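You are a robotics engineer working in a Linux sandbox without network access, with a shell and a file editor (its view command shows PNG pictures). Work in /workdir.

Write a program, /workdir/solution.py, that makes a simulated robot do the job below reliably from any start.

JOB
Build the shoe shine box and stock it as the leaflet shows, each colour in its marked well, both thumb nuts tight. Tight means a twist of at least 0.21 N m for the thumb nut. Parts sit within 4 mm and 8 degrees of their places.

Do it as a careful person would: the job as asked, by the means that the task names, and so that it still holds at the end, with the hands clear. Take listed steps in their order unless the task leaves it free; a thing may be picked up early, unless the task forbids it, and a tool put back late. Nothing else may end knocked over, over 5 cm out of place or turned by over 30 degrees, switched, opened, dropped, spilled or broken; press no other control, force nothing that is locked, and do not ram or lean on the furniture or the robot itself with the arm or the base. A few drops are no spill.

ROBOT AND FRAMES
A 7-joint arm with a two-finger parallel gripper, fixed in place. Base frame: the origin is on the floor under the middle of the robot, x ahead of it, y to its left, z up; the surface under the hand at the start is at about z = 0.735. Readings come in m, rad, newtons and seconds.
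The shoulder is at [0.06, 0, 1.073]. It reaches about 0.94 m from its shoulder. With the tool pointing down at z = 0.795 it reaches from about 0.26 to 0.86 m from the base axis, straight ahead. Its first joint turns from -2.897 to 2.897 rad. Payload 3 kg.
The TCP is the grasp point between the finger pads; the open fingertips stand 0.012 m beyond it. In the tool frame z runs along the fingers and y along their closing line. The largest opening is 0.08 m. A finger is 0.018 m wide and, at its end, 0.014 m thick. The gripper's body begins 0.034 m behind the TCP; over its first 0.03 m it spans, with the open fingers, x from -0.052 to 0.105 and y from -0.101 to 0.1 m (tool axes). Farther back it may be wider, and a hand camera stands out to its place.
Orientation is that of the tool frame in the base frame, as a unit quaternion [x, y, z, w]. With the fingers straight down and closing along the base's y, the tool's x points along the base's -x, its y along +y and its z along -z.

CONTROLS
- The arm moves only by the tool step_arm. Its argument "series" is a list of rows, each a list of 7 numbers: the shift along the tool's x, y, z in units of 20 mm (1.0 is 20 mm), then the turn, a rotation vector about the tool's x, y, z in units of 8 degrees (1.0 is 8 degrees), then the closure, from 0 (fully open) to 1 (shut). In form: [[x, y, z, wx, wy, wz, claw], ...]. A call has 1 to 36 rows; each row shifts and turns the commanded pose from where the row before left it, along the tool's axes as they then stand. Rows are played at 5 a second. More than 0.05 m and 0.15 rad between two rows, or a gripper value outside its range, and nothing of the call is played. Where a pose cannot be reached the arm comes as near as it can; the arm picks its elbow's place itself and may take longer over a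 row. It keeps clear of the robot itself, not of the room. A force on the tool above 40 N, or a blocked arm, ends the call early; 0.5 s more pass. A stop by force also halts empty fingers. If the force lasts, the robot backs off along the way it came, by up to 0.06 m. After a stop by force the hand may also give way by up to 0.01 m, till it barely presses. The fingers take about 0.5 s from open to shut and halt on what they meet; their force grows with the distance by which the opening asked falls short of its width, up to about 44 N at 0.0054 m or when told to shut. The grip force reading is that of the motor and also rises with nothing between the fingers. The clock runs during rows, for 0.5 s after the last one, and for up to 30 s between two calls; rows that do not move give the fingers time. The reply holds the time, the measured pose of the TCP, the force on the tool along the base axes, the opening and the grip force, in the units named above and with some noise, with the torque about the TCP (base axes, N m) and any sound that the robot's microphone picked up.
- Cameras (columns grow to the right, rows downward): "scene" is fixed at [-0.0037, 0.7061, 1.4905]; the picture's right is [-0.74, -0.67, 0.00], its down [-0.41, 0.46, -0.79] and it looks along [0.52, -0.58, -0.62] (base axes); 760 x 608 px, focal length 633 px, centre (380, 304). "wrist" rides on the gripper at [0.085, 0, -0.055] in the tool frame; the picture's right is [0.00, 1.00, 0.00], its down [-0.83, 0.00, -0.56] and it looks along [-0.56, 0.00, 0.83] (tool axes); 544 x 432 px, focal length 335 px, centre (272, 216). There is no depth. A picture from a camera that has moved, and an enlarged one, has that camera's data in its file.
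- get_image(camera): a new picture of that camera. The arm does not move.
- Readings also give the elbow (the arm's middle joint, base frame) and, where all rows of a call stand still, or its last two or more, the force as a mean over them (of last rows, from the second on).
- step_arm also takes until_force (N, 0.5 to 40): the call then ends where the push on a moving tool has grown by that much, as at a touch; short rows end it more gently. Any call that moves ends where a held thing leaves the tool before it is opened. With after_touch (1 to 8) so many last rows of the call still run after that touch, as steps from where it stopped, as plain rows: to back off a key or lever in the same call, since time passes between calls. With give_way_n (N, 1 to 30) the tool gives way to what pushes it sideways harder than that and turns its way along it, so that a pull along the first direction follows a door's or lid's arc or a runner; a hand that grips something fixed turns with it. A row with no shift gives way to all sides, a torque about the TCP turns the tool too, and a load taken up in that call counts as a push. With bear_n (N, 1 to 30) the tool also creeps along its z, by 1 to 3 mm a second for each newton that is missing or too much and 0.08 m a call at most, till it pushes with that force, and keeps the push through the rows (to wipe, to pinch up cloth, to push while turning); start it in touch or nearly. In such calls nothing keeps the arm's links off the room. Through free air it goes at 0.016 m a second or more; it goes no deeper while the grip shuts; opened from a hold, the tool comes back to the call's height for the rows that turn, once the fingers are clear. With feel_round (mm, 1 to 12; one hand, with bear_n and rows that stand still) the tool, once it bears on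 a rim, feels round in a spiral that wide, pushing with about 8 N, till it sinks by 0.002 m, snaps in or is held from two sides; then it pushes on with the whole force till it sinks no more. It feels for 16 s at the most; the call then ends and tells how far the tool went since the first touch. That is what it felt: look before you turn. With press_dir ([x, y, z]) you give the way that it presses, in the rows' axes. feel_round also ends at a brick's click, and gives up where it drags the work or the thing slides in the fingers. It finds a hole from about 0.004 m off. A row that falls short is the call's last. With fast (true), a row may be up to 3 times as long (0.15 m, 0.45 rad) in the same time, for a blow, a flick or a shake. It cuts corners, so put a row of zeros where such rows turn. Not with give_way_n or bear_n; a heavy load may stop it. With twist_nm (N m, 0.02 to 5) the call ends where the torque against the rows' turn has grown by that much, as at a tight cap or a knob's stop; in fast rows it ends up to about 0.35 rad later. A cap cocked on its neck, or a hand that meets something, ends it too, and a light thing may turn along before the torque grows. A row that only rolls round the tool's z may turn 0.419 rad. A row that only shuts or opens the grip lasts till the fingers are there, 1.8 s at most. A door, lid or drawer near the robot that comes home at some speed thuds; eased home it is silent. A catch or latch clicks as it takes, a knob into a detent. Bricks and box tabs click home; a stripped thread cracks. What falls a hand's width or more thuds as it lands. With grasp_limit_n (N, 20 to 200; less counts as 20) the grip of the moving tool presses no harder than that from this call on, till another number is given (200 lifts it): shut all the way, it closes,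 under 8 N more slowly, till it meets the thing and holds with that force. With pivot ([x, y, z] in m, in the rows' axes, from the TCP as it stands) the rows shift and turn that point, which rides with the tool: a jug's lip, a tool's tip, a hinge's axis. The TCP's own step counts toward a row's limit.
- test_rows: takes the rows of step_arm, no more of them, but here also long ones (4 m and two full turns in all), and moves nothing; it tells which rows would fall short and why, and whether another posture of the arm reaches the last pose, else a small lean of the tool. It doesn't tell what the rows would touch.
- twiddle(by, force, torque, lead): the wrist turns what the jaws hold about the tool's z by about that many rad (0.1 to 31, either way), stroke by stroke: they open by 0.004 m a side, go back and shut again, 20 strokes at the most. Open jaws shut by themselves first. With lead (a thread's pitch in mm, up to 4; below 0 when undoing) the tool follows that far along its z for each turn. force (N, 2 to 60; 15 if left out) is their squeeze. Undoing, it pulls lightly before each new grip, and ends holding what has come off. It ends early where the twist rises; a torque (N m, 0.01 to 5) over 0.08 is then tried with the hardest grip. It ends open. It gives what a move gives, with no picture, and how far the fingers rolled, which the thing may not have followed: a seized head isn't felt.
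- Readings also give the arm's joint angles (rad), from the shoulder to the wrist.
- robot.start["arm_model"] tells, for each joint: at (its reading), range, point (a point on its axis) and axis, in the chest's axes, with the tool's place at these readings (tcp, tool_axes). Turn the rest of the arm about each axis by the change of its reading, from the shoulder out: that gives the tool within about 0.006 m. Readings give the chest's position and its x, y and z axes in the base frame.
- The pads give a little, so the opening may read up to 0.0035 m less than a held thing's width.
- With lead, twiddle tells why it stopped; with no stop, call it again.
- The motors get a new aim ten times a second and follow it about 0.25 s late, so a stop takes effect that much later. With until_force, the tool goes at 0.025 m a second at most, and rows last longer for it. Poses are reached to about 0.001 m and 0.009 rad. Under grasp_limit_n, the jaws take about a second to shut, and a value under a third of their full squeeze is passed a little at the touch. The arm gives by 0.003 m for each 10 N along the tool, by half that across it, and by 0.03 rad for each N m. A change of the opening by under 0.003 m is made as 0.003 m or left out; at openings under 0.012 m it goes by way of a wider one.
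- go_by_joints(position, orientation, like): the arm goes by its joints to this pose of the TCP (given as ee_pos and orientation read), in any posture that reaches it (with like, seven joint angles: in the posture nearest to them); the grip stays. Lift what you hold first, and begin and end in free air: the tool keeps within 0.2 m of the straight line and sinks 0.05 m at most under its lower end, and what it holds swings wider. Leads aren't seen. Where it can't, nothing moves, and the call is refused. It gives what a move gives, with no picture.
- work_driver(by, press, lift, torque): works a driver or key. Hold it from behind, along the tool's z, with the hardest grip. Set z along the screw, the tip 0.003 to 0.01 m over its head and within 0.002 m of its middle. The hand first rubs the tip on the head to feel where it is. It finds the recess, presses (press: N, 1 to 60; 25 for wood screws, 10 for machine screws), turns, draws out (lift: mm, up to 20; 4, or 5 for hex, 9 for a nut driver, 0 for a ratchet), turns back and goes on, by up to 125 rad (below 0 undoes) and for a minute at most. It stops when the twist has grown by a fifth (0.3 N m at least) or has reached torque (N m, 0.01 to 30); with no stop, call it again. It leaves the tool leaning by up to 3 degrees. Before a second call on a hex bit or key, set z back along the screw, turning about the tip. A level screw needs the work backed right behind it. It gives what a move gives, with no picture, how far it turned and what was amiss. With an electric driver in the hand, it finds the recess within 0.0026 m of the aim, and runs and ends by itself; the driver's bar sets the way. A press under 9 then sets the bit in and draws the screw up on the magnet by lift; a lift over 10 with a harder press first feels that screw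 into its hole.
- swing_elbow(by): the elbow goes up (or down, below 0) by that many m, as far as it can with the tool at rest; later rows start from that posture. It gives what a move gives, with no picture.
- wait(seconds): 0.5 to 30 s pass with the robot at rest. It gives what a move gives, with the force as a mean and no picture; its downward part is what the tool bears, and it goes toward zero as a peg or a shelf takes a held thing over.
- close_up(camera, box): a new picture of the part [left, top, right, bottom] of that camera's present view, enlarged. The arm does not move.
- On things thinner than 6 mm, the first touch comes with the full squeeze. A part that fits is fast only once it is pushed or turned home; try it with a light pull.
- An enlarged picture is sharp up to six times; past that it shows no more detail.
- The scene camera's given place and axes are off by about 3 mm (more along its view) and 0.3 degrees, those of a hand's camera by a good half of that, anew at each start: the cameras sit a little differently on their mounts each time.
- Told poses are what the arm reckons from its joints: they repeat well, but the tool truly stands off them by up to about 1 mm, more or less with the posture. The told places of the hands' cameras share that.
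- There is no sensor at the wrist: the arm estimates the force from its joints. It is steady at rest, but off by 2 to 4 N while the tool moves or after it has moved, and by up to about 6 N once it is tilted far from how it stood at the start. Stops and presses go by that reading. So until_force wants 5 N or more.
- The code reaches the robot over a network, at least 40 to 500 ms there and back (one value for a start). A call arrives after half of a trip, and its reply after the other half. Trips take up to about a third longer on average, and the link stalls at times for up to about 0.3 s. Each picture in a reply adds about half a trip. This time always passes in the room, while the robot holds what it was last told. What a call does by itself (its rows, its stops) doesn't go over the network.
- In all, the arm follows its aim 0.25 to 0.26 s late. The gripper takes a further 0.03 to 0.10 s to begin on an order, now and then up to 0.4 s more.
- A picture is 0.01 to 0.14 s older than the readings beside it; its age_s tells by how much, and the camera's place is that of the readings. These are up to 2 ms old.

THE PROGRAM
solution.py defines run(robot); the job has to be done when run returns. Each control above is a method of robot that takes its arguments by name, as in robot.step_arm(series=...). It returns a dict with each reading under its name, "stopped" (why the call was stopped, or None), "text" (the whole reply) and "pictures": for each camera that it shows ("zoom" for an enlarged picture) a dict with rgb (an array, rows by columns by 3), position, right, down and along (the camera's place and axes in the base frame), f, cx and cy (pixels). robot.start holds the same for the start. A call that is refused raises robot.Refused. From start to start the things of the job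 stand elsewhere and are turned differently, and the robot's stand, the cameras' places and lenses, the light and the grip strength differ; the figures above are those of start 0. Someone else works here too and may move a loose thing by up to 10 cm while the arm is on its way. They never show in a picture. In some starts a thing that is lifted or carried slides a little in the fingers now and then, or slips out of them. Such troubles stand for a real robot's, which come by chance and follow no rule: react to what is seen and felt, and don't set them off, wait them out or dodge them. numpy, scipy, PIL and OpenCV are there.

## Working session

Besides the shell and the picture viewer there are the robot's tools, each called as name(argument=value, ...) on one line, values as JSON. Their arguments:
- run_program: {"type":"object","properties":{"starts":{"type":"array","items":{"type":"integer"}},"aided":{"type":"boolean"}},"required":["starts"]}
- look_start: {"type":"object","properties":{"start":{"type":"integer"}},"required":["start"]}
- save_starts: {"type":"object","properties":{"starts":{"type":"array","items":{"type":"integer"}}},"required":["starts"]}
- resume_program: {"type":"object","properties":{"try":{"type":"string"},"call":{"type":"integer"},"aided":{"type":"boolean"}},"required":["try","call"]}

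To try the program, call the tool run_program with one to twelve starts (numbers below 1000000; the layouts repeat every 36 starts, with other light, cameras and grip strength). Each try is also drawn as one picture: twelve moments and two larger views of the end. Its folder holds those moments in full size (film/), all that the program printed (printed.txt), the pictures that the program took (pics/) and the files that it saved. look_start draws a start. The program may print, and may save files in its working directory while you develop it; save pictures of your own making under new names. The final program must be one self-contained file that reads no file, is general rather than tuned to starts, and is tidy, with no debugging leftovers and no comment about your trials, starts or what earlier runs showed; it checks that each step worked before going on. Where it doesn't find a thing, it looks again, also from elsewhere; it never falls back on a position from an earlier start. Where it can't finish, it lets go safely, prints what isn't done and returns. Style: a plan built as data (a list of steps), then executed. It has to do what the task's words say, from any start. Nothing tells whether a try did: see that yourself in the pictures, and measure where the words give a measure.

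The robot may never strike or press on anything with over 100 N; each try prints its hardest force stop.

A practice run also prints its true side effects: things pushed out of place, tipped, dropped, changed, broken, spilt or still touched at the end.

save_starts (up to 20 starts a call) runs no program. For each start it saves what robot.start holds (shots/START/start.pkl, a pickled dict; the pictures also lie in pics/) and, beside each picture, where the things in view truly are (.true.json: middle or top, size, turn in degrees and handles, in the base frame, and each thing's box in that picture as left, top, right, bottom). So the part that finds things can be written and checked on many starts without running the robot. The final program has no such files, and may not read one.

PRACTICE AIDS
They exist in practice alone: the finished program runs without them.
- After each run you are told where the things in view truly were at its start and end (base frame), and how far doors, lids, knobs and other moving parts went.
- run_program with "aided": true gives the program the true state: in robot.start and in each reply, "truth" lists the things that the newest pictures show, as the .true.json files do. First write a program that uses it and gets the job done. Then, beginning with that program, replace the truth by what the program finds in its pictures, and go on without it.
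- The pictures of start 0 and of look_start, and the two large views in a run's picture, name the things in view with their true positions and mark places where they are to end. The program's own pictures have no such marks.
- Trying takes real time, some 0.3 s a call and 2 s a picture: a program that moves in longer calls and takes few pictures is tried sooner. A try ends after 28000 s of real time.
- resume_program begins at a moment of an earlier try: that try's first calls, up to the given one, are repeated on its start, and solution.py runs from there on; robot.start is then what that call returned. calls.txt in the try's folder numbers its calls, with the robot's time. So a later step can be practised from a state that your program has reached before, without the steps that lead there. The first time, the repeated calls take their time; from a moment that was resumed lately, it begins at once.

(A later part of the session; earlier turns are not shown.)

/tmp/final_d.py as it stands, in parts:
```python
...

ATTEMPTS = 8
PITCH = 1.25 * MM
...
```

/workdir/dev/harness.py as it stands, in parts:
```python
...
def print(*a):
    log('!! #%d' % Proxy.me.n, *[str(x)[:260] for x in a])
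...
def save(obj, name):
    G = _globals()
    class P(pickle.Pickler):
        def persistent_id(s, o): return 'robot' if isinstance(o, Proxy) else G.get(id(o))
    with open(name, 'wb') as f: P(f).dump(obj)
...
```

View /tmp/rev080.png

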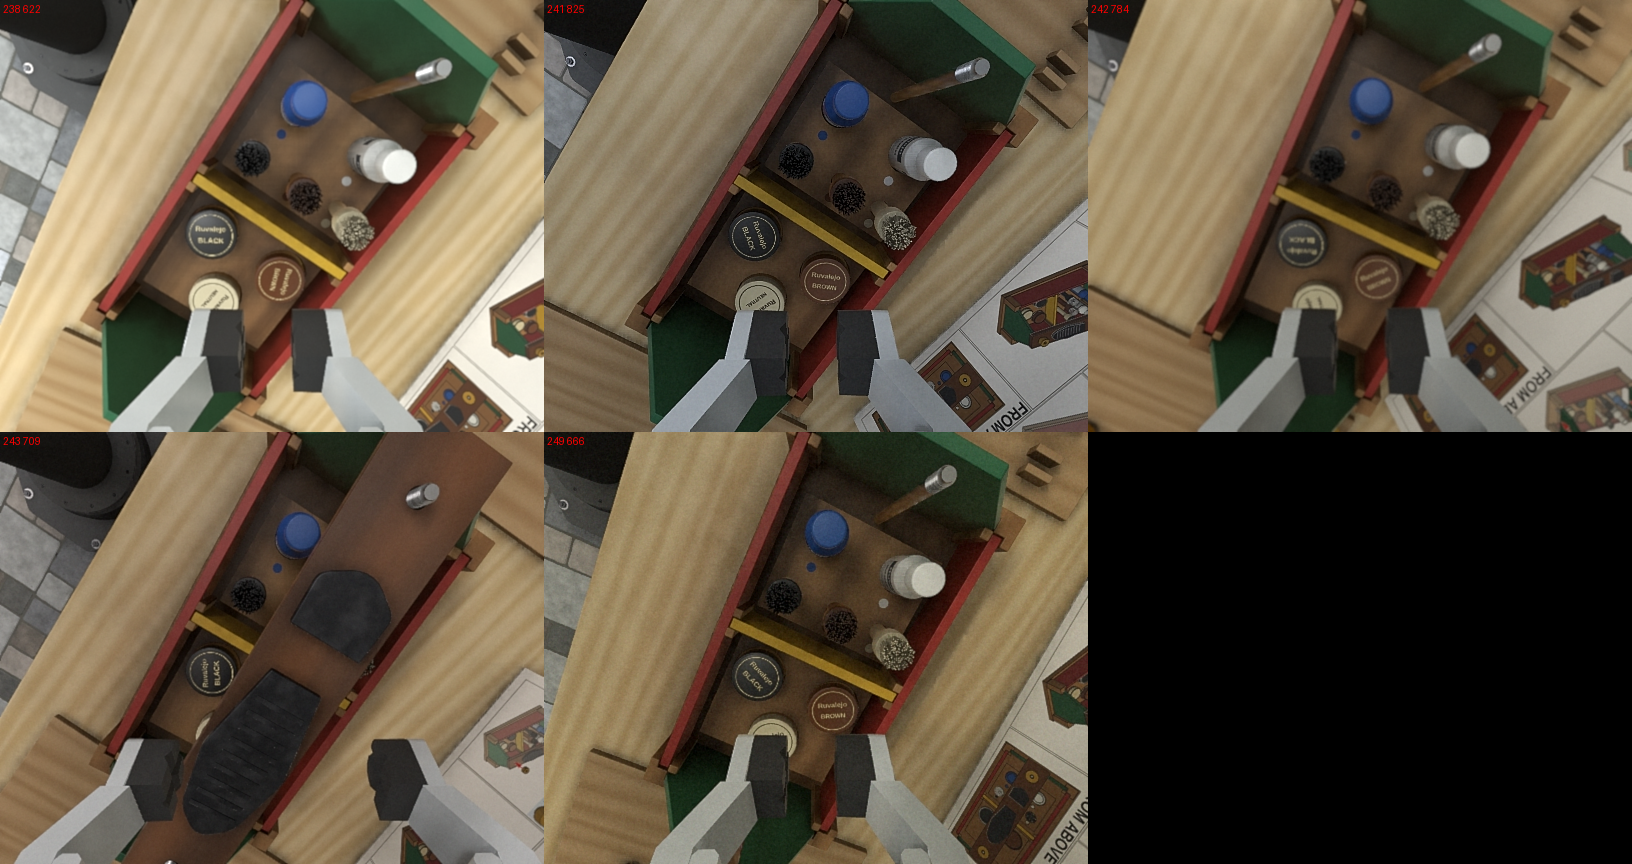

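```bash
cd /workdir && python3 - <<'E'
from PIL import Image, ImageDraw
items=[(243,644)]+[(247,k) for k in (291,293,309,312,316,331,336,406,411,413,425,431,443,448,531,536,538,552,558)]
W=Image.new('RGB',(5*400,4*318))
for i,(n,k) in enumerate(items):
    im=Image.open(f'runs/080_start{n}/pics/{k:03d}_wrist.png').convert('RGB').resize((400,318)); ImageDraw.Draw(im).text((3,3),f'{n} {k}',fill=(255,0,0)); W.paste(im,(i%5*400,i//5*318))
W.save('/tmp/jam247.png')
E
grep -n "DAUBER\b\|BRUSH\|DAUBER_WELLS" src/b_shapes.py
```

```text
126:DAUBER_WELLS = [(-38, 0), (-38, 42), (-38, -42)]
134:             *[(7.63, 30, *well) for well in DAUBER_WELLS], *[(4, 30.3, x + 26, y) for x, y in BOTTLE_WELLS],
135:             *[(4, 30.3, x + 16, y) for x, y in DAUBER_WELLS]],
141:DAUBER = Shape(profile=[(6.9, 1.5), (6.9, 50), (12, 57.8), (12, 72.4), (9.8, 72.4), (10.5, 87.5)], plain=lathe([(5.5, 0), (6, 2)]),
143:BRUSH = Shape(profile=[(12, 60), (12, 72.4), (10.5, 87.5)], spacing=4)
```

View /tmp/jam247.png

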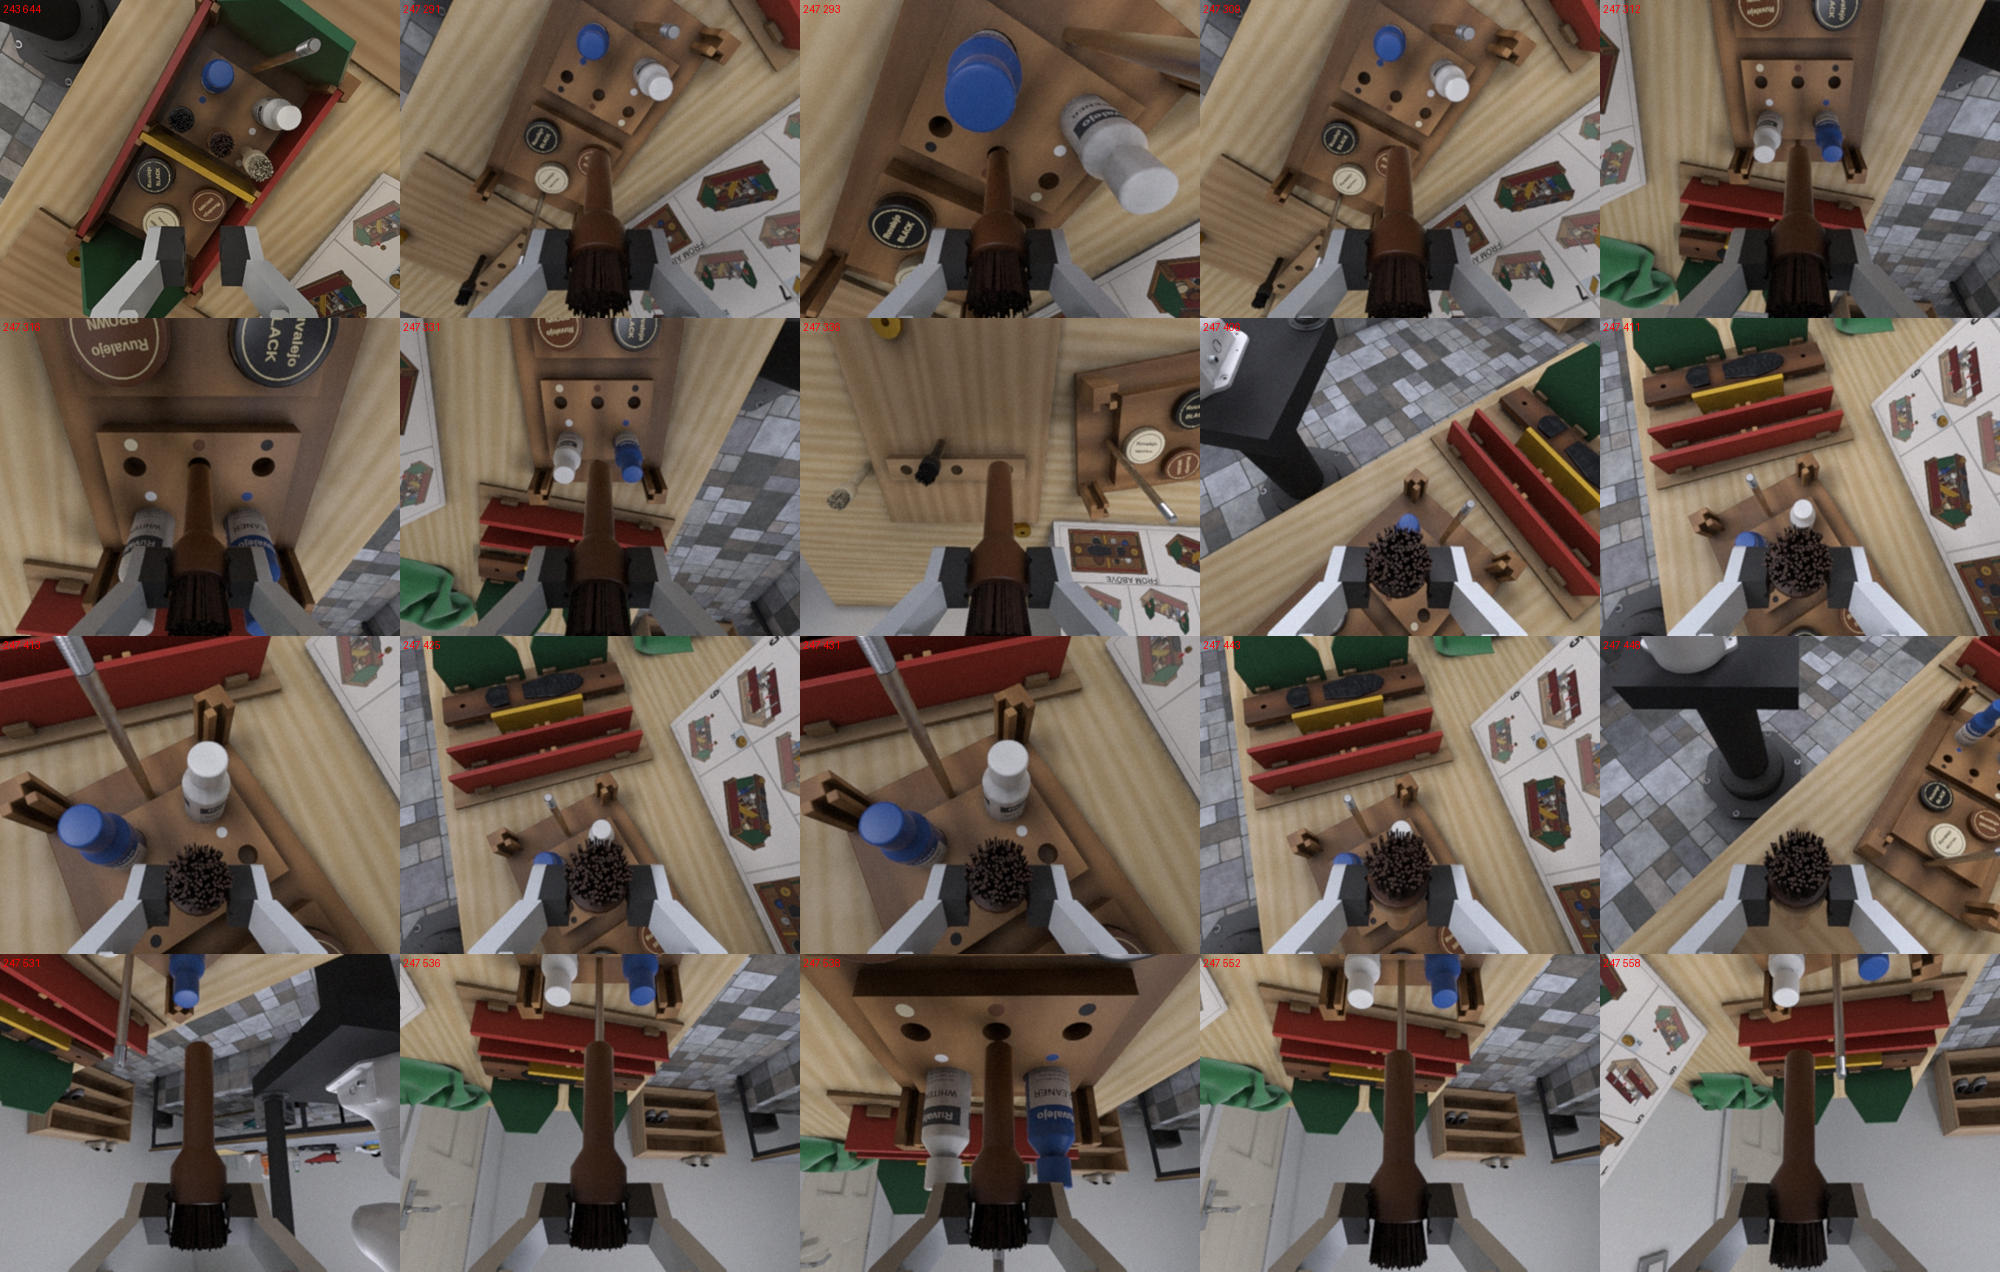

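```bash
cd /workdir && sed -i 's/^ATTEMPTS = 8$/ATTEMPTS = 12/' src/i_work.py && cat src/*.py > solution.py && python3 -m py_compile solution.py && diff solution.py /tmp/final_d.py; cp solution.py /tmp/final_e.py
```

```text
1880c1880
< ATTEMPTS = 12
---
> ATTEMPTS = 8
```

run_program(starts=[250,251,252,253,254,255,256,257,258,259])

```text
start 250: the program ran to its end; ended at 1436 s after 780 calls; force stops 0; side effects: none; picture: runs/081_start250/film.png
truly, at the start (base frame, m): shine box base middle [0.399, 0.407, 0.818], turned -35.0 degrees; green end panel middle [0.019, 0.643, 0.805], turned 42.0 degrees; red side panel middle [0.184, 0.578, 0.769], turned 42.0 degrees; green end panel middle [0.137, 0.749, 0.805], turned 42.0 degrees; red side panel middle [0.214, 0.545, 0.769], turned 42.0 degrees; yellow divider middle [0.157, 0.608, 0.769], turned 42.0 degrees; foot rest middle [0.117, 0.653, 0.762], turned 42.0 degrees; black polish tin middle [0.785, 0.218, 0.753], turned 153.0 degrees; black dauber middle [0.658, 0.113, 0.787], turned 53.0 degrees; brown polish tin middle [0.463, 0.151, 0.753], turned -18.0 degrees; brown dauber middle [0.632, 0.187, 0.787], turned 71.0 degrees; cream polish tin middle [0.514, 0.08, 0.753], turned 82.0 degrees; cream dauber middle [0.761, 0.158, 0.787], turned -58.0 degrees; blue bottle middle [0.669, 0.346, 0.789], turned -72.0 degrees; white bottle middle [0.694, 0.006, 0.75], turned -128.0 degrees; thumb nut middle [0.55, 0.238, 0.751], turned -67.0 degrees
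truly, at the end (base frame, m): shine box base middle [0.396, 0.406, 0.818], turned -35.0 degrees; green end panel middle [0.277, 0.488, 0.811], turned 55.0 degrees; red side panel middle [0.356, 0.347, 0.775], turned -35.0 degrees; green end panel middle [0.515, 0.323, 0.811], turned -125.0 degrees; red side panel middle [0.437, 0.466, 0.775], turned 145.0 degrees; yellow divider middle [0.397, 0.406, 0.775], turned 56.0 degrees; foot rest middle [0.396, 0.406, 0.883], turned -35.0 degrees; black polish tin middle [0.407, 0.356, 0.773], turned 164.0 degrees; black dauber middle [0.341, 0.392, 0.793], turned 124.0 degrees; brown polish tin middle [0.448, 0.413, 0.773], turned 31.0 degrees; brown dauber middle [0.365, 0.428, 0.793], turned -158.0 degrees; cream polish tin middle [0.469, 0.356, 0.773], turned 167.0 degrees; blue bottle middle [0.305, 0.428, 0.795], turned -136.0 degrees; white bottle middle [0.343, 0.484, 0.795], turned 7.0 degrees; thumb nut middle [0.296, 0.475, 0.894], turned -158.0 degrees; thumb nut middle [0.497, 0.337, 0.894], turned 4.0 degrees
The box is built and stocked, and both nuts are tight.

start 251: the program ran to its end; ended at 1569 s after 848 calls; force stops 0; side effects: none; picture: runs/081_start251/film.png
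truly, at the start (base frame, m): shine box base middle [0.494, 0.39, 0.818], turned -44.0 degrees; green end panel middle [0.115, 0.609, 0.805], turned 45.0 degrees; red side panel middle [0.283, 0.554, 0.769], turned 45.0 degrees; green end panel middle [0.226, 0.722, 0.805], turned 45.0 degrees; red side panel middle [0.315, 0.523, 0.769], turned 45.0 degrees; yellow divider middle [0.254, 0.583, 0.769], turned 45.0 degrees; foot rest middle [0.212, 0.625, 0.762], turned 45.0 degrees; black polish tin middle [0.729, 0.058, 0.753], turned 55.0 degrees; black dauber middle [0.628, 0.198, 0.787], turned -100.0 degrees; brown polish tin middle [0.524, 0.114, 0.745], turned 112.0 degrees; brown dauber middle [0.827, 0.008, 0.748], turned 48.0 degrees; cream polish tin middle [0.669, 0.087, 0.753], turned -137.0 degrees; cream dauber middle [0.708, 0.28, 0.787], turned -117.0 degrees; blue bottle middle [0.744, 0.321, 0.789], turned 156.0 degrees; white bottle middle [0.749, 0.15, 0.789], turned 88.0 degrees; thumb nut middle [0.92, 0.154, 0.751], turned 9.0 degrees
truly, at the end (base frame, m): shine box base middle [0.493, 0.39, 0.818], turned -44.0 degrees; green end panel middle [0.389, 0.492, 0.811], turned 46.0 degrees; red side panel middle [0.442, 0.339, 0.775], turned -44.0 degrees; green end panel middle [0.596, 0.289, 0.811], turned -134.0 degrees; red side panel middle [0.543, 0.442, 0.775], turned 136.0 degrees; yellow divider middle [0.493, 0.39, 0.775], turned 46.0 degrees; foot rest middle [0.493, 0.39, 0.883], turned -44.0 degrees; black polish tin middle [0.495, 0.338, 0.773], turned 56.0 degrees; black dauber middle [0.436, 0.386, 0.793], turned -24.0 degrees; brown polish tin middle [0.545, 0.389, 0.773], turned 157.0 degrees; brown dauber middle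 [0.466, 0.416, 0.793], turned 171.0 degrees; cream polish tin middle [0.555, 0.329, 0.773], turned -46.0 degrees; blue bottle middle [0.406, 0.427, 0.795], turned 7.0 degrees; white bottle middle [0.454, 0.475, 0.795], turned 89.0 degrees; thumb nut middle [0.58, 0.305, 0.894], turned 138.0 degrees; thumb nut middle [0.405, 0.475, 0.894], turned 147.0 degrees
the near side panel, cleats inward: the red side panel stops 20 mm over its seat
a thumb nut onto its stud: the yellow thumb nut has left the fingers
The box is built and stocked, and both nuts are tight.

start 252: the program ran to its end; ended at 1809 s after 992 calls; force stops 0; side effects: none; picture: runs/081_start252/film.png
truly, at the start (base frame, m): shine box base middle [0.553, 0.07, 0.818], turned -81.0 degrees; green end panel middle [0.472, 0.499, 0.805], turned 0.0 degrees; red side panel middle [0.553, 0.342, 0.769], turned 0.0 degrees; green end panel middle [0.63, 0.501, 0.805], turned 0.0 degrees; red side panel middle [0.553, 0.297, 0.769], turned 0.0 degrees; yellow divider middle [0.552, 0.382, 0.769], turned 0.0 degrees; foot rest middle [0.552, 0.442, 0.762], turned 0.0 degrees; black polish tin middle [0.481, -0.368, 0.753], turned 7.0 degrees; black dauber middle [0.359, -0.284, 0.787], turned 125.0 degrees; brown polish tin middle [0.438, -0.172, 0.753], turned -136.0 degrees; brown dauber middle [0.622, -0.374, 0.787], turned -113.0 degrees; cream polish tin middle [0.588, -0.143, 0.753], turned -93.0 degrees; cream dauber middle [0.683, -0.378, 0.779], turned 68.0 degrees; blue bottle middle [0.616, -0.269, 0.789], turned -69.0 degrees; white bottle middle [0.372, -0.155, 0.789], turned -127.0 degrees; thumb nut middle [0.681, -0.296, 0.744], turned 151.0 degrees
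truly, at the end (base frame, m): shine box base middle [0.555, 0.068, 0.818], turned -80.0 degrees; green end panel middle [0.53, 0.211, 0.811], turned 10.0 degrees; red side panel middle [0.484, 0.057, 0.775], turned -80.0 degrees; green end panel middle [0.58, -0.075, 0.811], turned -170.0 degrees; red side panel middle [0.626, 0.081, 0.775], turned 100.0 degrees; yellow divider middle [0.555, 0.068, 0.775], turned 10.0 degrees; foot rest middle [0.555, 0.068, 0.883], turned -80.0 degrees; black polish tin middle [0.526, 0.025, 0.773], turned 47.0 degrees; black dauber middle [0.507, 0.098, 0.793], turned -150.0 degrees; brown polish tin middle [0.596, 0.036, 0.773], turned -126.0 degrees; brown dauber middle [0.549, 0.105, 0.793], turned 17.0 degrees; cream polish tin middle [0.569, -0.02, 0.773], turned 68.0 degrees; blue bottle middle [0.507, 0.149, 0.795], turned -120.0 degrees; white bottle middle [0.574, 0.161, 0.795], turned -88.0 degrees; thumb nut middle [0.575, -0.052, 0.894], turned 85.0 degrees; thumb nut middle [0.535, 0.189, 0.894], turned 126.0 degrees
the far side panel, cleats inward: the red side panel stops 33 mm over its seat
the far side panel, cleats inward: it could not be put in as it was held
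the near side panel, cleats inward: the red side panel stops 30 mm over its seat
the near side panel, cleats inward: the red side panel stops 19 mm over its seat
the near side panel, cleats inward: the red side panel stops 30 mm over its seat
the near side panel, cleats inward: it could not be put in as it was held
the near side panel, cleats inward: the red side panel stops 19 mm over its seat
The box is built and stocked, and both nuts are tight.

start 253: the program ran to its end; ended at 2345 s after 1633 calls; force stops 0; side effects: shine dauber cream on the floor; picture: runs/081_start253/film.png
truly, at the start (base frame, m): shine box base middle [0.366, 0.459, 0.818], turned -40.0 degrees; green end panel middle [0.049, 0.746, 0.805], turned 43.0 degrees; red side panel middle [0.215, 0.685, 0.769], turned 43.0 degrees; green end panel middle [0.164, 0.854, 0.805], turned 43.0 degrees; red side panel middle [0.245, 0.652, 0.769], turned 43.0 degrees; yellow divider middle [0.187, 0.714, 0.769], turned 43.0 degrees; foot rest middle [0.146, 0.758, 0.762], turned 43.0 degrees; black polish tin middle [0.579, 0.084, 0.753], turned 29.0 degrees; black dauber middle [0.713, 0.146, 0.779], turned -135.0 degrees; brown polish tin middle [0.529, 0.206, 0.753], turned 140.0 degrees; brown dauber middle [0.537, 0.33, 0.787], turned -168.0 degrees; cream polish tin middle [0.431, 0.183, 0.75], turned 46.0 degrees; cream dauber middle [0.785, 0.171, 0.746], turned -135.0 degrees; blue bottle middle [0.658, 0.197, 0.789], turned 62.0 degrees; white bottle middle [0.727, 0.439, 0.75], turned -47.0 degrees; thumb nut middle [0.571, 0.27, 0.751], turned -68.0 degrees
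truly, at the end (base frame, m): shine box base middle [0.366, 0.459, 0.818], turned -40.0 degrees; green end panel middle [0.049, 0.746, 0.805], turned 43.0 degrees; red side panel middle [0.215, 0.685, 0.769], turned 43.0 degrees; green end panel middle [0.164, 0.854, 0.805], turned 43.0 degrees; red side panel middle [0.245, 0.652, 0.769], turned 43.0 degrees; yellow divider middle [0.187, 0.714, 0.769], turned 43.0 degrees; foot rest middle [0.146, 0.758, 0.762], turned 43.0 degrees; black polish tin middle [0.373, 0.407, 0.773], turned 49.0 degrees; black dauber middle [0.713, 0.146, 0.779], turned -135.0 degrees; brown polish tin middle [0.419, 0.462, 0.773], turned 175.0 degrees; brown dauber middle [0.337, 0.483, 0.793], turned -42.0 degrees; cream polish tin middle [0.434, 0.403, 0.773], turned 111.0 degrees; cream dauber middle [0.298, -0.016, 0.011], turned -65.0 degrees; blue bottle middle [0.276, 0.488, 0.795], turned 7.0 degrees; white bottle middle [0.32, 0.541, 0.795], turned 82.0 degrees; thumb nut middle [0.571, 0.27, 0.751], turned -68.0 degrees
a dauber into its well: the cream dauber stops 11 mm over its seat
a dauber into its well: the cream dauber stops 11 mm over its seat
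a dauber into its well: the cream dauber is nowhere to be seen
a dauber into its well: the cream dauber is nowhere to be seen
a dauber into its well: the cream dauber is nowhere to be seen
a dauber into its well: the cream dauber is nowhere to be seen
a dauber into its well: the cream dauber is nowhere to be seen
a dauber into its well: the cream dauber is nowhere to be seen
a dauber into its well: the cream dauber is nowhere to be seen
a dauber into its well: the cream dauber is nowhere to be seen
a dauber into its well: the cream dauber is nowhere to be seen
a dauber into its well: the cream dauber is nowhere to be seen
Not done: a dauber into its well; a dauber into its well; checking the stock; the far side panel, cleats inward; the near side panel, cleats inward; the divider between the cleats; an end panel into its slots; an end panel into its slots; checking the walls; the foot rest onto the studs; a thumb nut onto its stud; a thumb nut tight; a thumb nut onto its stud; a thumb nut tight; the first nut still tight; the hand clear

start 254: the program ran to its end; ended at 1443 s after 793 calls; force stops 0; side effects: none; picture: runs/081_start254/film.png
truly, at the start (base frame, m): shine box base middle [0.507, 0.344, 0.818], turned -45.0 degrees; green end panel middle [0.134, 0.621, 0.805], turned 48.0 degrees; red side panel middle [0.304, 0.572, 0.769], turned 48.0 degrees; green end panel middle [0.241, 0.737, 0.805], turned 48.0 degrees; red side panel middle [0.373, 0.511, 0.761], turned -133.0 degrees; yellow divider middle [0.275, 0.6, 0.769], turned 48.0 degrees; foot rest middle [0.231, 0.64, 0.762], turned 48.0 degrees; black polish tin middle [0.851, 0.073, 0.752], turned 33.0 degrees; black dauber middle [0.757, 0.221, 0.787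], turned 27.0 degrees; brown polish tin middle [0.801, 0.26, 0.753], turned 179.0 degrees; brown dauber middle [0.631, 0.193, 0.787], turned -145.0 degrees; cream polish tin middle [0.623, 0.042, 0.753], turned 65.0 degrees; cream dauber middle [0.869, 0.132, 0.787], turned 123.0 degrees; blue bottle middle [0.705, 0.109, 0.789], turned -21.0 degrees; white bottle middle [0.727, -0.017, 0.789], turned 83.0 degrees; thumb nut middle [0.772, 0.118, 0.751], turned 67.0 degrees
truly, at the end (base frame, m): shine box base middle [0.506, 0.344, 0.818], turned -45.0 degrees; green end panel middle [0.609, 0.242, 0.811], turned 45.0 degrees; red side panel middle [0.455, 0.294, 0.775], turned -45.0 degrees; green end panel middle [0.404, 0.447, 0.811], turned 45.0 degrees; red side panel middle [0.557, 0.396, 0.775], turned 135.0 degrees; yellow divider middle [0.506, 0.345, 0.775], turned 45.0 degrees; foot rest middle [0.507, 0.345, 0.883], turned -45.0 degrees; black polish tin middle [0.509, 0.293, 0.773], turned 51.0 degrees; black dauber middle [0.449, 0.342, 0.793], turned 87.0 degrees; brown polish tin middle [0.558, 0.343, 0.773], turned -134.0 degrees; brown dauber middle [0.48, 0.372, 0.793], turned 5.0 degrees; cream polish tin middle [0.569, 0.283, 0.773], turned 170.0 degrees; cream dauber middle [0.51, 0.401, 0.793], turned -12.0 degrees; blue bottle middle [0.421, 0.383, 0.795], turned -81.0 degrees; white bottle middle [0.468, 0.431, 0.795], turned 98.0 degrees; thumb nut middle [0.593, 0.258, 0.894], turned -22.0 degrees
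a tin into its well: the brown tin is not where it was
The box is built and stocked, and both nuts are tight.

start 255: the program ran to its end; ended at 1489 s after 746 calls; force stops 0; side effects: none; picture: runs/081_start255/film.png
truly, at the start (base frame, m): shine box base middle [0.509, 0.385, 0.818], turned -42.0 degrees; green end panel middle [0.153, 0.633, 0.805], turned 43.0 degrees; red side panel middle [0.318, 0.57, 0.769], turned 43.0 degrees; green end panel middle [0.27, 0.74, 0.805], turned 43.0 degrees; red side panel middle [0.349, 0.537, 0.769], turned 43.0 degrees; yellow divider middle [0.291, 0.6, 0.769], turned 43.0 degrees; foot rest middle [0.251, 0.644, 0.762], turned 43.0 degrees; black polish tin middle [0.798, 0.052, 0.753], turned 132.0 degrees; black dauber middle [0.732, 0.286, 0.787], turned 88.0 degrees; brown polish tin middle [0.592, 0.063, 0.753], turned 73.0 degrees; brown dauber middle [0.863, 0.087, 0.779], turned 66.0 degrees; cream polish tin middle [0.682, 0.079, 0.753], turned -165.0 degrees; cream dauber middle [0.87, 0.144, 0.787], turned -164.0 degrees; blue bottle middle [0.568, 0.153, 0.789], turned 102.0 degrees; white bottle middle [0.825, 0.194, 0.789], turned -55.0 degrees; thumb nut middle [0.665, 0.232, 0.751], turned -143.0 degrees
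truly, at the end (base frame, m): shine box base middle [0.507, 0.384, 0.818], turned -41.0 degrees; green end panel middle [0.398, 0.48, 0.811], turned 49.0 degrees; red side panel middle [0.458, 0.331, 0.775], turned -42.0 degrees; green end panel middle [0.615, 0.288, 0.811], turned -131.0 degrees; red side panel middle [0.554, 0.439, 0.775], turned 139.0 degrees; yellow divider middle [0.507, 0.385, 0.775], turned 49.0 degrees; foot rest middle [0.506, 0.384, 0.883], turned -42.0 degrees; black polish tin middle [0.511, 0.332, 0.773], turned 105.0 degrees; black dauber middle [0.451, 0.378, 0.793], turned 137.0 degrees; brown polish tin middle [0.558, 0.386, 0.773], turned 165.0 degrees; brown dauber middle [0.479, 0.409, 0.793], turned 160.0 degrees; cream polish tin middle [0.572, 0.327, 0.773], turned -86.0 degrees; blue bottle middle [0.419, 0.417, 0.795], turned 45.0 degrees; white bottle middle [0.464, 0.468, 0.795], turned -157.0 degrees; thumb nut middle [0.598, 0.303, 0.894], turned 47.0 degrees; thumb nut middle [0.415, 0.465, 0.894], turned 3.0 degrees
The box is built and stocked, and both nuts are tight.

start 256: the program ran to its end; ended at 1835 s after 955 calls; force stops 0; side effects: none; picture: runs/081_start256/film.png
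truly, at the start (base frame, m): shine box base middle [0.501, 0.527, 0.818], turned -49.0 degrees; green end panel middle [0.115, 0.736, 0.805], turned 47.0 degrees; red side panel middle [0.285, 0.686, 0.769], turned 47.0 degrees; green end panel middle [0.223, 0.851, 0.805], turned 47.0 degrees; red side panel middle [0.318, 0.655, 0.769], turned 47.0 degrees; yellow divider middle [0.256, 0.713, 0.769], turned 47.0 degrees; foot rest middle [0.212, 0.754, 0.762], turned 47.0 degrees; black polish tin middle [0.628, 0.296, 0.753], turned 94.0 degrees; black dauber middle [0.647, 0.233, 0.787], turned -102.0 degrees; brown polish tin middle [0.539, 0.171, 0.753], turned 97.0 degrees; brown dauber middle [0.71, 0.455, 0.779], turned -168.0 degrees; cream polish tin middle [0.61, 0.131, 0.753], turned -50.0 degrees; cream dauber middle [0.794, 0.286, 0.787], turned -21.0 degrees; blue bottle middle [0.772, 0.35, 0.789], turned -38.0 degrees; white bottle middle [0.533, 0.289, 0.75], turned -140.0 degrees; thumb nut middle [0.897, 0.263, 0.743], turned -6.0 degrees
truly, at the end (base frame, m): shine box base middle [0.501, 0.527, 0.818], turned -49.0 degrees; green end panel middle [0.405, 0.637, 0.811], turned 41.0 degrees; red side panel middle [0.446, 0.48, 0.775], turned -49.0 degrees; green end panel middle [0.597, 0.418, 0.811], turned 41.0 degrees; red side panel middle [0.555, 0.575, 0.775], turned 131.0 degrees; yellow divider middle [0.501, 0.527, 0.775], turned 41.0 degrees; foot rest middle [0.501, 0.528, 0.883], turned -49.0 degrees; black polish tin middle [0.499, 0.475, 0.773], turned 150.0 degrees; black dauber middle [0.444, 0.527, 0.793], turned -46.0 degrees; brown polish tin middle [0.552, 0.523, 0.773], turned 138.0 degrees; brown dauber middle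 [0.476, 0.556, 0.793], turned -76.0 degrees; cream polish tin middle [0.558, 0.461, 0.773], turned 21.0 degrees; cream dauber middle [0.508, 0.583, 0.793], turned -175.0 degrees; blue bottle middle [0.417, 0.572, 0.795], turned -27.0 degrees; white bottle middle [0.468, 0.616, 0.795], turned 164.0 degrees; thumb nut middle [0.421, 0.619, 0.894], turned -77.0 degrees
a thumb nut onto its stud: the yellow thumb nut has left the fingers
a thumb nut onto its stud: there is no way to take the yellow thumb nut
a thumb nut onto its stud: there is no way to take the yellow thumb nut
a thumb nut onto its stud: there is no way to take the yellow thumb nut
a thumb nut onto its stud: there is no way to take the yellow thumb nut
a thumb nut onto its stud: there is no way to take the yellow thumb nut
a thumb nut onto its stud: there is no way to take the yellow thumb nut
a thumb nut onto its stud: there is no way to take the yellow thumb nut
a thumb nut onto its stud: there is no way to take the yellow thumb nut
a thumb nut onto its stud: there is no way to take the yellow thumb nut
a thumb nut onto its stud: there is no way to take the yellow thumb nut
a thumb nut onto its stud: there is no way to take the yellow thumb nut
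a thumb nut onto its stud: there is no way to take the yellow thumb nut
Not done: a thumb nut onto its stud; a thumb nut tight; the first nut still tight; the hand clear

start 257: the program ran to its end; ended at 1505 s after 813 calls; force stops 0; side effects: none; picture: runs/081_start257/film.png
truly, at the start (base frame, m): shine box base middle [0.391, 0.341, 0.818], turned -53.0 degrees; green end panel middle [0.03, 0.579, 0.805], turned 45.0 degrees; red side panel middle [0.198, 0.523, 0.769], turned 45.0 degrees; green end panel middle [0.142, 0.691, 0.805], turned 45.0 degrees; red side panel middle [0.23, 0.491, 0.769], turned 45.0 degrees; yellow divider middle [0.17, 0.552, 0.769], turned 45.0 degrees; foot rest middle [0.127, 0.594, 0.762], turned 45.0 degrees; black polish tin middle [0.696, 0.007, 0.753], turned 1.0 degrees; black dauber middle [0.636, -0.072, 0.779], turned 81.0 degrees; brown polish tin middle [0.601, 0.045, 0.753], turned 45.0 degrees; brown dauber middle [0.759, 0.199, 0.779], turned 31.0 degrees; cream polish tin middle [0.583, -0.035, 0.753], turned 124.0 degrees; cream dauber middle [0.751, 0.045, 0.779], turned -169.0 degrees; blue bottle middle [0.578, 0.105, 0.789], turned 112.0 degrees; white bottle middle [0.745, 0.112, 0.789], turned -78.0 degrees; thumb nut middle [0.596, 0.228, 0.751], turned -105.0 degrees
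truly, at the end (base frame, m): shine box base middle [0.39, 0.34, 0.818], turned -54.0 degrees; green end panel middle [0.476, 0.223, 0.811], turned 37.0 degrees; red side panel middle [0.332, 0.297, 0.775], turned -53.0 degrees; green end panel middle [0.304, 0.456, 0.811], turned 37.0 degrees; red side panel middle [0.448, 0.383, 0.775], turned 126.0 degrees; yellow divider middle [0.39, 0.34, 0.775], turned 37.0 degrees; foot rest middle [0.389, 0.34, 0.883], turned -54.0 degrees; black polish tin middle [0.384, 0.288, 0.773], turned -52.0 degrees; black dauber middle [0.333, 0.345, 0.793], turned 148.0 degrees; brown polish tin middle [0.441, 0.331, 0.773], turned 130.0 degrees; brown dauber middle [0.367, 0.37, 0.793], turned 143.0 degrees; cream polish tin middle [0.443, 0.27, 0.773], turned 116.0 degrees; cream dauber middle [0.402, 0.396, 0.793], turned -163.0 degrees; blue bottle middle [0.311, 0.391, 0.795], turned 134.0 degrees; white bottle middle [0.366, 0.431, 0.795], turned -86.0 degrees; thumb nut middle [0.317, 0.438, 0.894], turned 0.0 degrees
a bottle into its well: the blue bottle has left the fingers
a thumb nut onto its stud: the yellow thumb nut has left the fingers
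The box is built and stocked, and both nuts are tight.

start 258: the program ran to its end; ended at 1614 s after 885 calls; force stops 0; side effects: none; picture: runs/081_start258/film.png
truly, at the start (base frame, m): shine box base middle [0.422, 0.37, 0.818], turned -43.0 degrees; green end panel middle [0.047, 0.6, 0.805], turned 47.0 degrees; red side panel middle [0.216, 0.549, 0.769], turned 47.0 degrees; green end panel middle [0.155, 0.715, 0.805], turned 47.0 degrees; red side panel middle [0.249, 0.518, 0.769], turned 47.0 degrees; yellow divider middle [0.187, 0.577, 0.769], turned 47.0 degrees; foot rest middle [0.143, 0.618, 0.762], turned 47.0 degrees; black polish tin middle [0.607, 0.038, 0.753], turned 56.0 degrees; black dauber middle [0.683, -0.03, 0.779], turned 173.0 degrees; brown polish tin middle [0.484, 0.14, 0.753], turned -145.0 degrees; brown dauber middle [0.656, 0.314, 0.787], turned 8.0 degrees; cream polish tin middle [0.536, 0.188, 0.753], turned -109.0 degrees; cream dauber middle [0.8, 0.234, 0.779], turned -5.0 degrees; blue bottle middle [0.727, 0.26, 0.789], turned 133.0 degrees; white bottle middle [0.877, 0.217, 0.75], turned 137.0 degrees; thumb nut middle [0.677, 0.119, 0.751], turned -51.0 degrees
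truly, at the end (base frame, m): shine box base middle [0.421, 0.369, 0.818], turned -43.0 degrees; green end panel middle [0.315, 0.469, 0.811], turned 47.0 degrees; red side panel middle [0.37, 0.317, 0.775], turned -43.0 degrees; green end panel middle [0.526, 0.269, 0.811], turned -133.0 degrees; red side panel middle [0.47, 0.422, 0.775], turned 136.0 degrees; yellow divider middle [0.42, 0.369, 0.775], turned 46.0 degrees; foot rest middle [0.422, 0.369, 0.883], turned -43.0 degrees; black polish tin middle [0.423, 0.317, 0.773], turned 86.0 degrees; black dauber middle [0.365, 0.364, 0.793], turned -95.0 degrees; brown polish tin middle [0.473, 0.369, 0.773], turned -128.0 degrees; brown dauber middle [0.394, 0.396, 0.793], turned 115.0 degrees; cream polish tin middle [0.484, 0.308, 0.773], turned -2.0 degrees; blue bottle middle [0.334, 0.405, 0.795], turned 75.0 degrees; white bottle middle [0.38, 0.454, 0.795], turned -146.0 degrees; thumb nut middle [0.509, 0.285, 0.894], turned -125.0 degrees; thumb nut middle [0.332, 0.453, 0.894], turned 169.0 degrees
a thumb nut onto its stud: the yellow thumb nut is not where it was
The box is built and stocked, and both nuts are tight.

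start 259: the program ran to its end; ended at 1439 s after 755 calls; force stops 0; side effects: none; picture: runs/081_start259/film.png
truly, at the start (base frame, m): shine box base middle [0.492, 0.359, 0.818], turned -32.0 degrees; green end panel middle [0.13, 0.627, 0.805], turned 41.0 degrees; red side panel middle [0.294, 0.56, 0.769], turned 41.0 degrees; green end panel middle [0.249, 0.731, 0.805], turned 41.0 degrees; red side panel middle [0.324, 0.526, 0.769], turned 41.0 degrees; yellow divider middle [0.268, 0.59, 0.769], turned 41.0 degrees; foot rest middle [0.228, 0.635, 0.762], turned 41.0 degrees; black polish tin middle [0.781, 0.007, 0.752], turned 172.0 degrees; black dauber middle [0.677, 0.196, 0.787], turned 143.0 degrees; brown polish tin middle [0.684, -0.045, 0.753], turned 66.0 degrees; brown dauber middle [0.902, 0.171, 0.787], turned 26.0 degrees; cream polish tin middle [0.619, 0.034, 0.753], turned -176.0 degrees; cream dauber middle [0.572, 0.091, 0.787], turned -120.0 degrees; blue bottle middle [0.718, 0.274, 0.789], turned -179.0 degrees; white bottle middle [0.811, 0.206, 0.789], turned -9.0 degrees; thumb nut middle [0.858, 0.119, 0.751], turned -29.0 degrees
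truly, at the end (base frame, m): shine box base middle [0.492, 0.357, 0.818], turned -32.0 degrees; green end panel middle [0.369, 0.434, 0.811], turned 58.0 degrees; red side panel middle [0.452, 0.297, 0.775], turned -32.0 degrees; green end panel middle [0.615, 0.28, 0.811], turned -122.0 degrees; red side panel middle [0.53, 0.419, 0.775], turned 148.0 degrees; yellow divider middle [0.491, 0.357, 0.775], turned 58.0 degrees; foot rest middle [0.492, 0.357, 0.883], turned -33.0 degrees; black polish tin middle [0.504, 0.306, 0.773], turned -116.0 degrees; black dauber middle [0.437, 0.342, 0.793], turned -145.0 degrees; brown polish tin middle [0.543, 0.367, 0.773], turned 138.0 degrees; brown dauber middle [0.459, 0.378, 0.793], turned -142.0 degrees; cream polish tin middle [0.565, 0.31, 0.773], turned -73.0 degrees; blue bottle middle [0.399, 0.375, 0.795], turned 118.0 degrees; white bottle middle [0.436, 0.433, 0.795], turned -102.0 degrees; thumb nut middle [0.595, 0.292, 0.894], turned -84.0 degrees; thumb nut middle [0.389, 0.423, 0.894], turned -63.0 degrees
The box is built and stocked, and both nuts are tight.
```

```bash
cd /workdir && python3 - <<'E'
from PIL import Image, ImageDraw
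import glob,os
def num(f): return int(os.path.basename(f).split('_')[0])
fs=sorted(glob.glob('runs/081_start253/pics/*.png'),key=num)
print([num(f) for f in fs if 280<num(f)<520])
sel=[f for f in fs if 315<num(f)<470][:30]
W=Image.new('RGB',(6*330,5*262))
for i,f in enumerate(sel):
    im=Image.open(f).convert('RGB').resize((330,262)); ImageDraw.Draw(im).text((3,3),os.path.basename(f),fill=(255,0,0)); W.paste(im,(i%6*330,i//6*262))
W.save('/tmp/m253.png')
fs=sorted(glob.glob('runs/081_start256/pics/*.png'),key=num)
print([num(f) for f in fs[-75:]])
sel=fs[-4:]
W=Image.new('RGB',(4*480,381))
for i,f in enumerate(sel):
    im=Image.open(f).convert('RGB').resize((480,381)); ImageDraw.Draw(im).text((3,3),os.path.basename(f),fill=(255,0,0)); W.paste(im,(i*480,0))
W.save('/tmp/m256.png')
E
```

```text
[284, 287, 290, 294, 296, 302, 308, 309, 311, 321, 324, 327, 330, 334, 337, 343, 345, 350, 357, 358, 360, 372, 375, 376, 378, 390, 396, 405, 408, 411, 414, 417, 420, 424, 427, 430, 433, 436, 439, 442, 446, 449, 452, 455, 458, 461, 464, 467, 471, 474, 477, 480, 483, 486, 489, 492, 495, 499, 502, 505, 509, 512, 515, 518]
[715, 718, 721, 724, 727, 733, 735, 740, 746, 750, 751, 753, 760, 766, 772, 777, 783, 806, 809, 812, 818, 821, 824, 827, 830, 837, 840, 843, 846, 849, 855, 858, 861, 864, 867, 874, 877, 880, 883, 886, 892, 895, 898, 901, 904, 911, 914, 917, 920, 923, 929, 932, 935, 938, 941, 947, 950, 954, 957, 960, 966, 969, 972, 975, 978, 984, 987, 990, 993, 996, 1003, 1006, 1009, 1012, 1015]
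```

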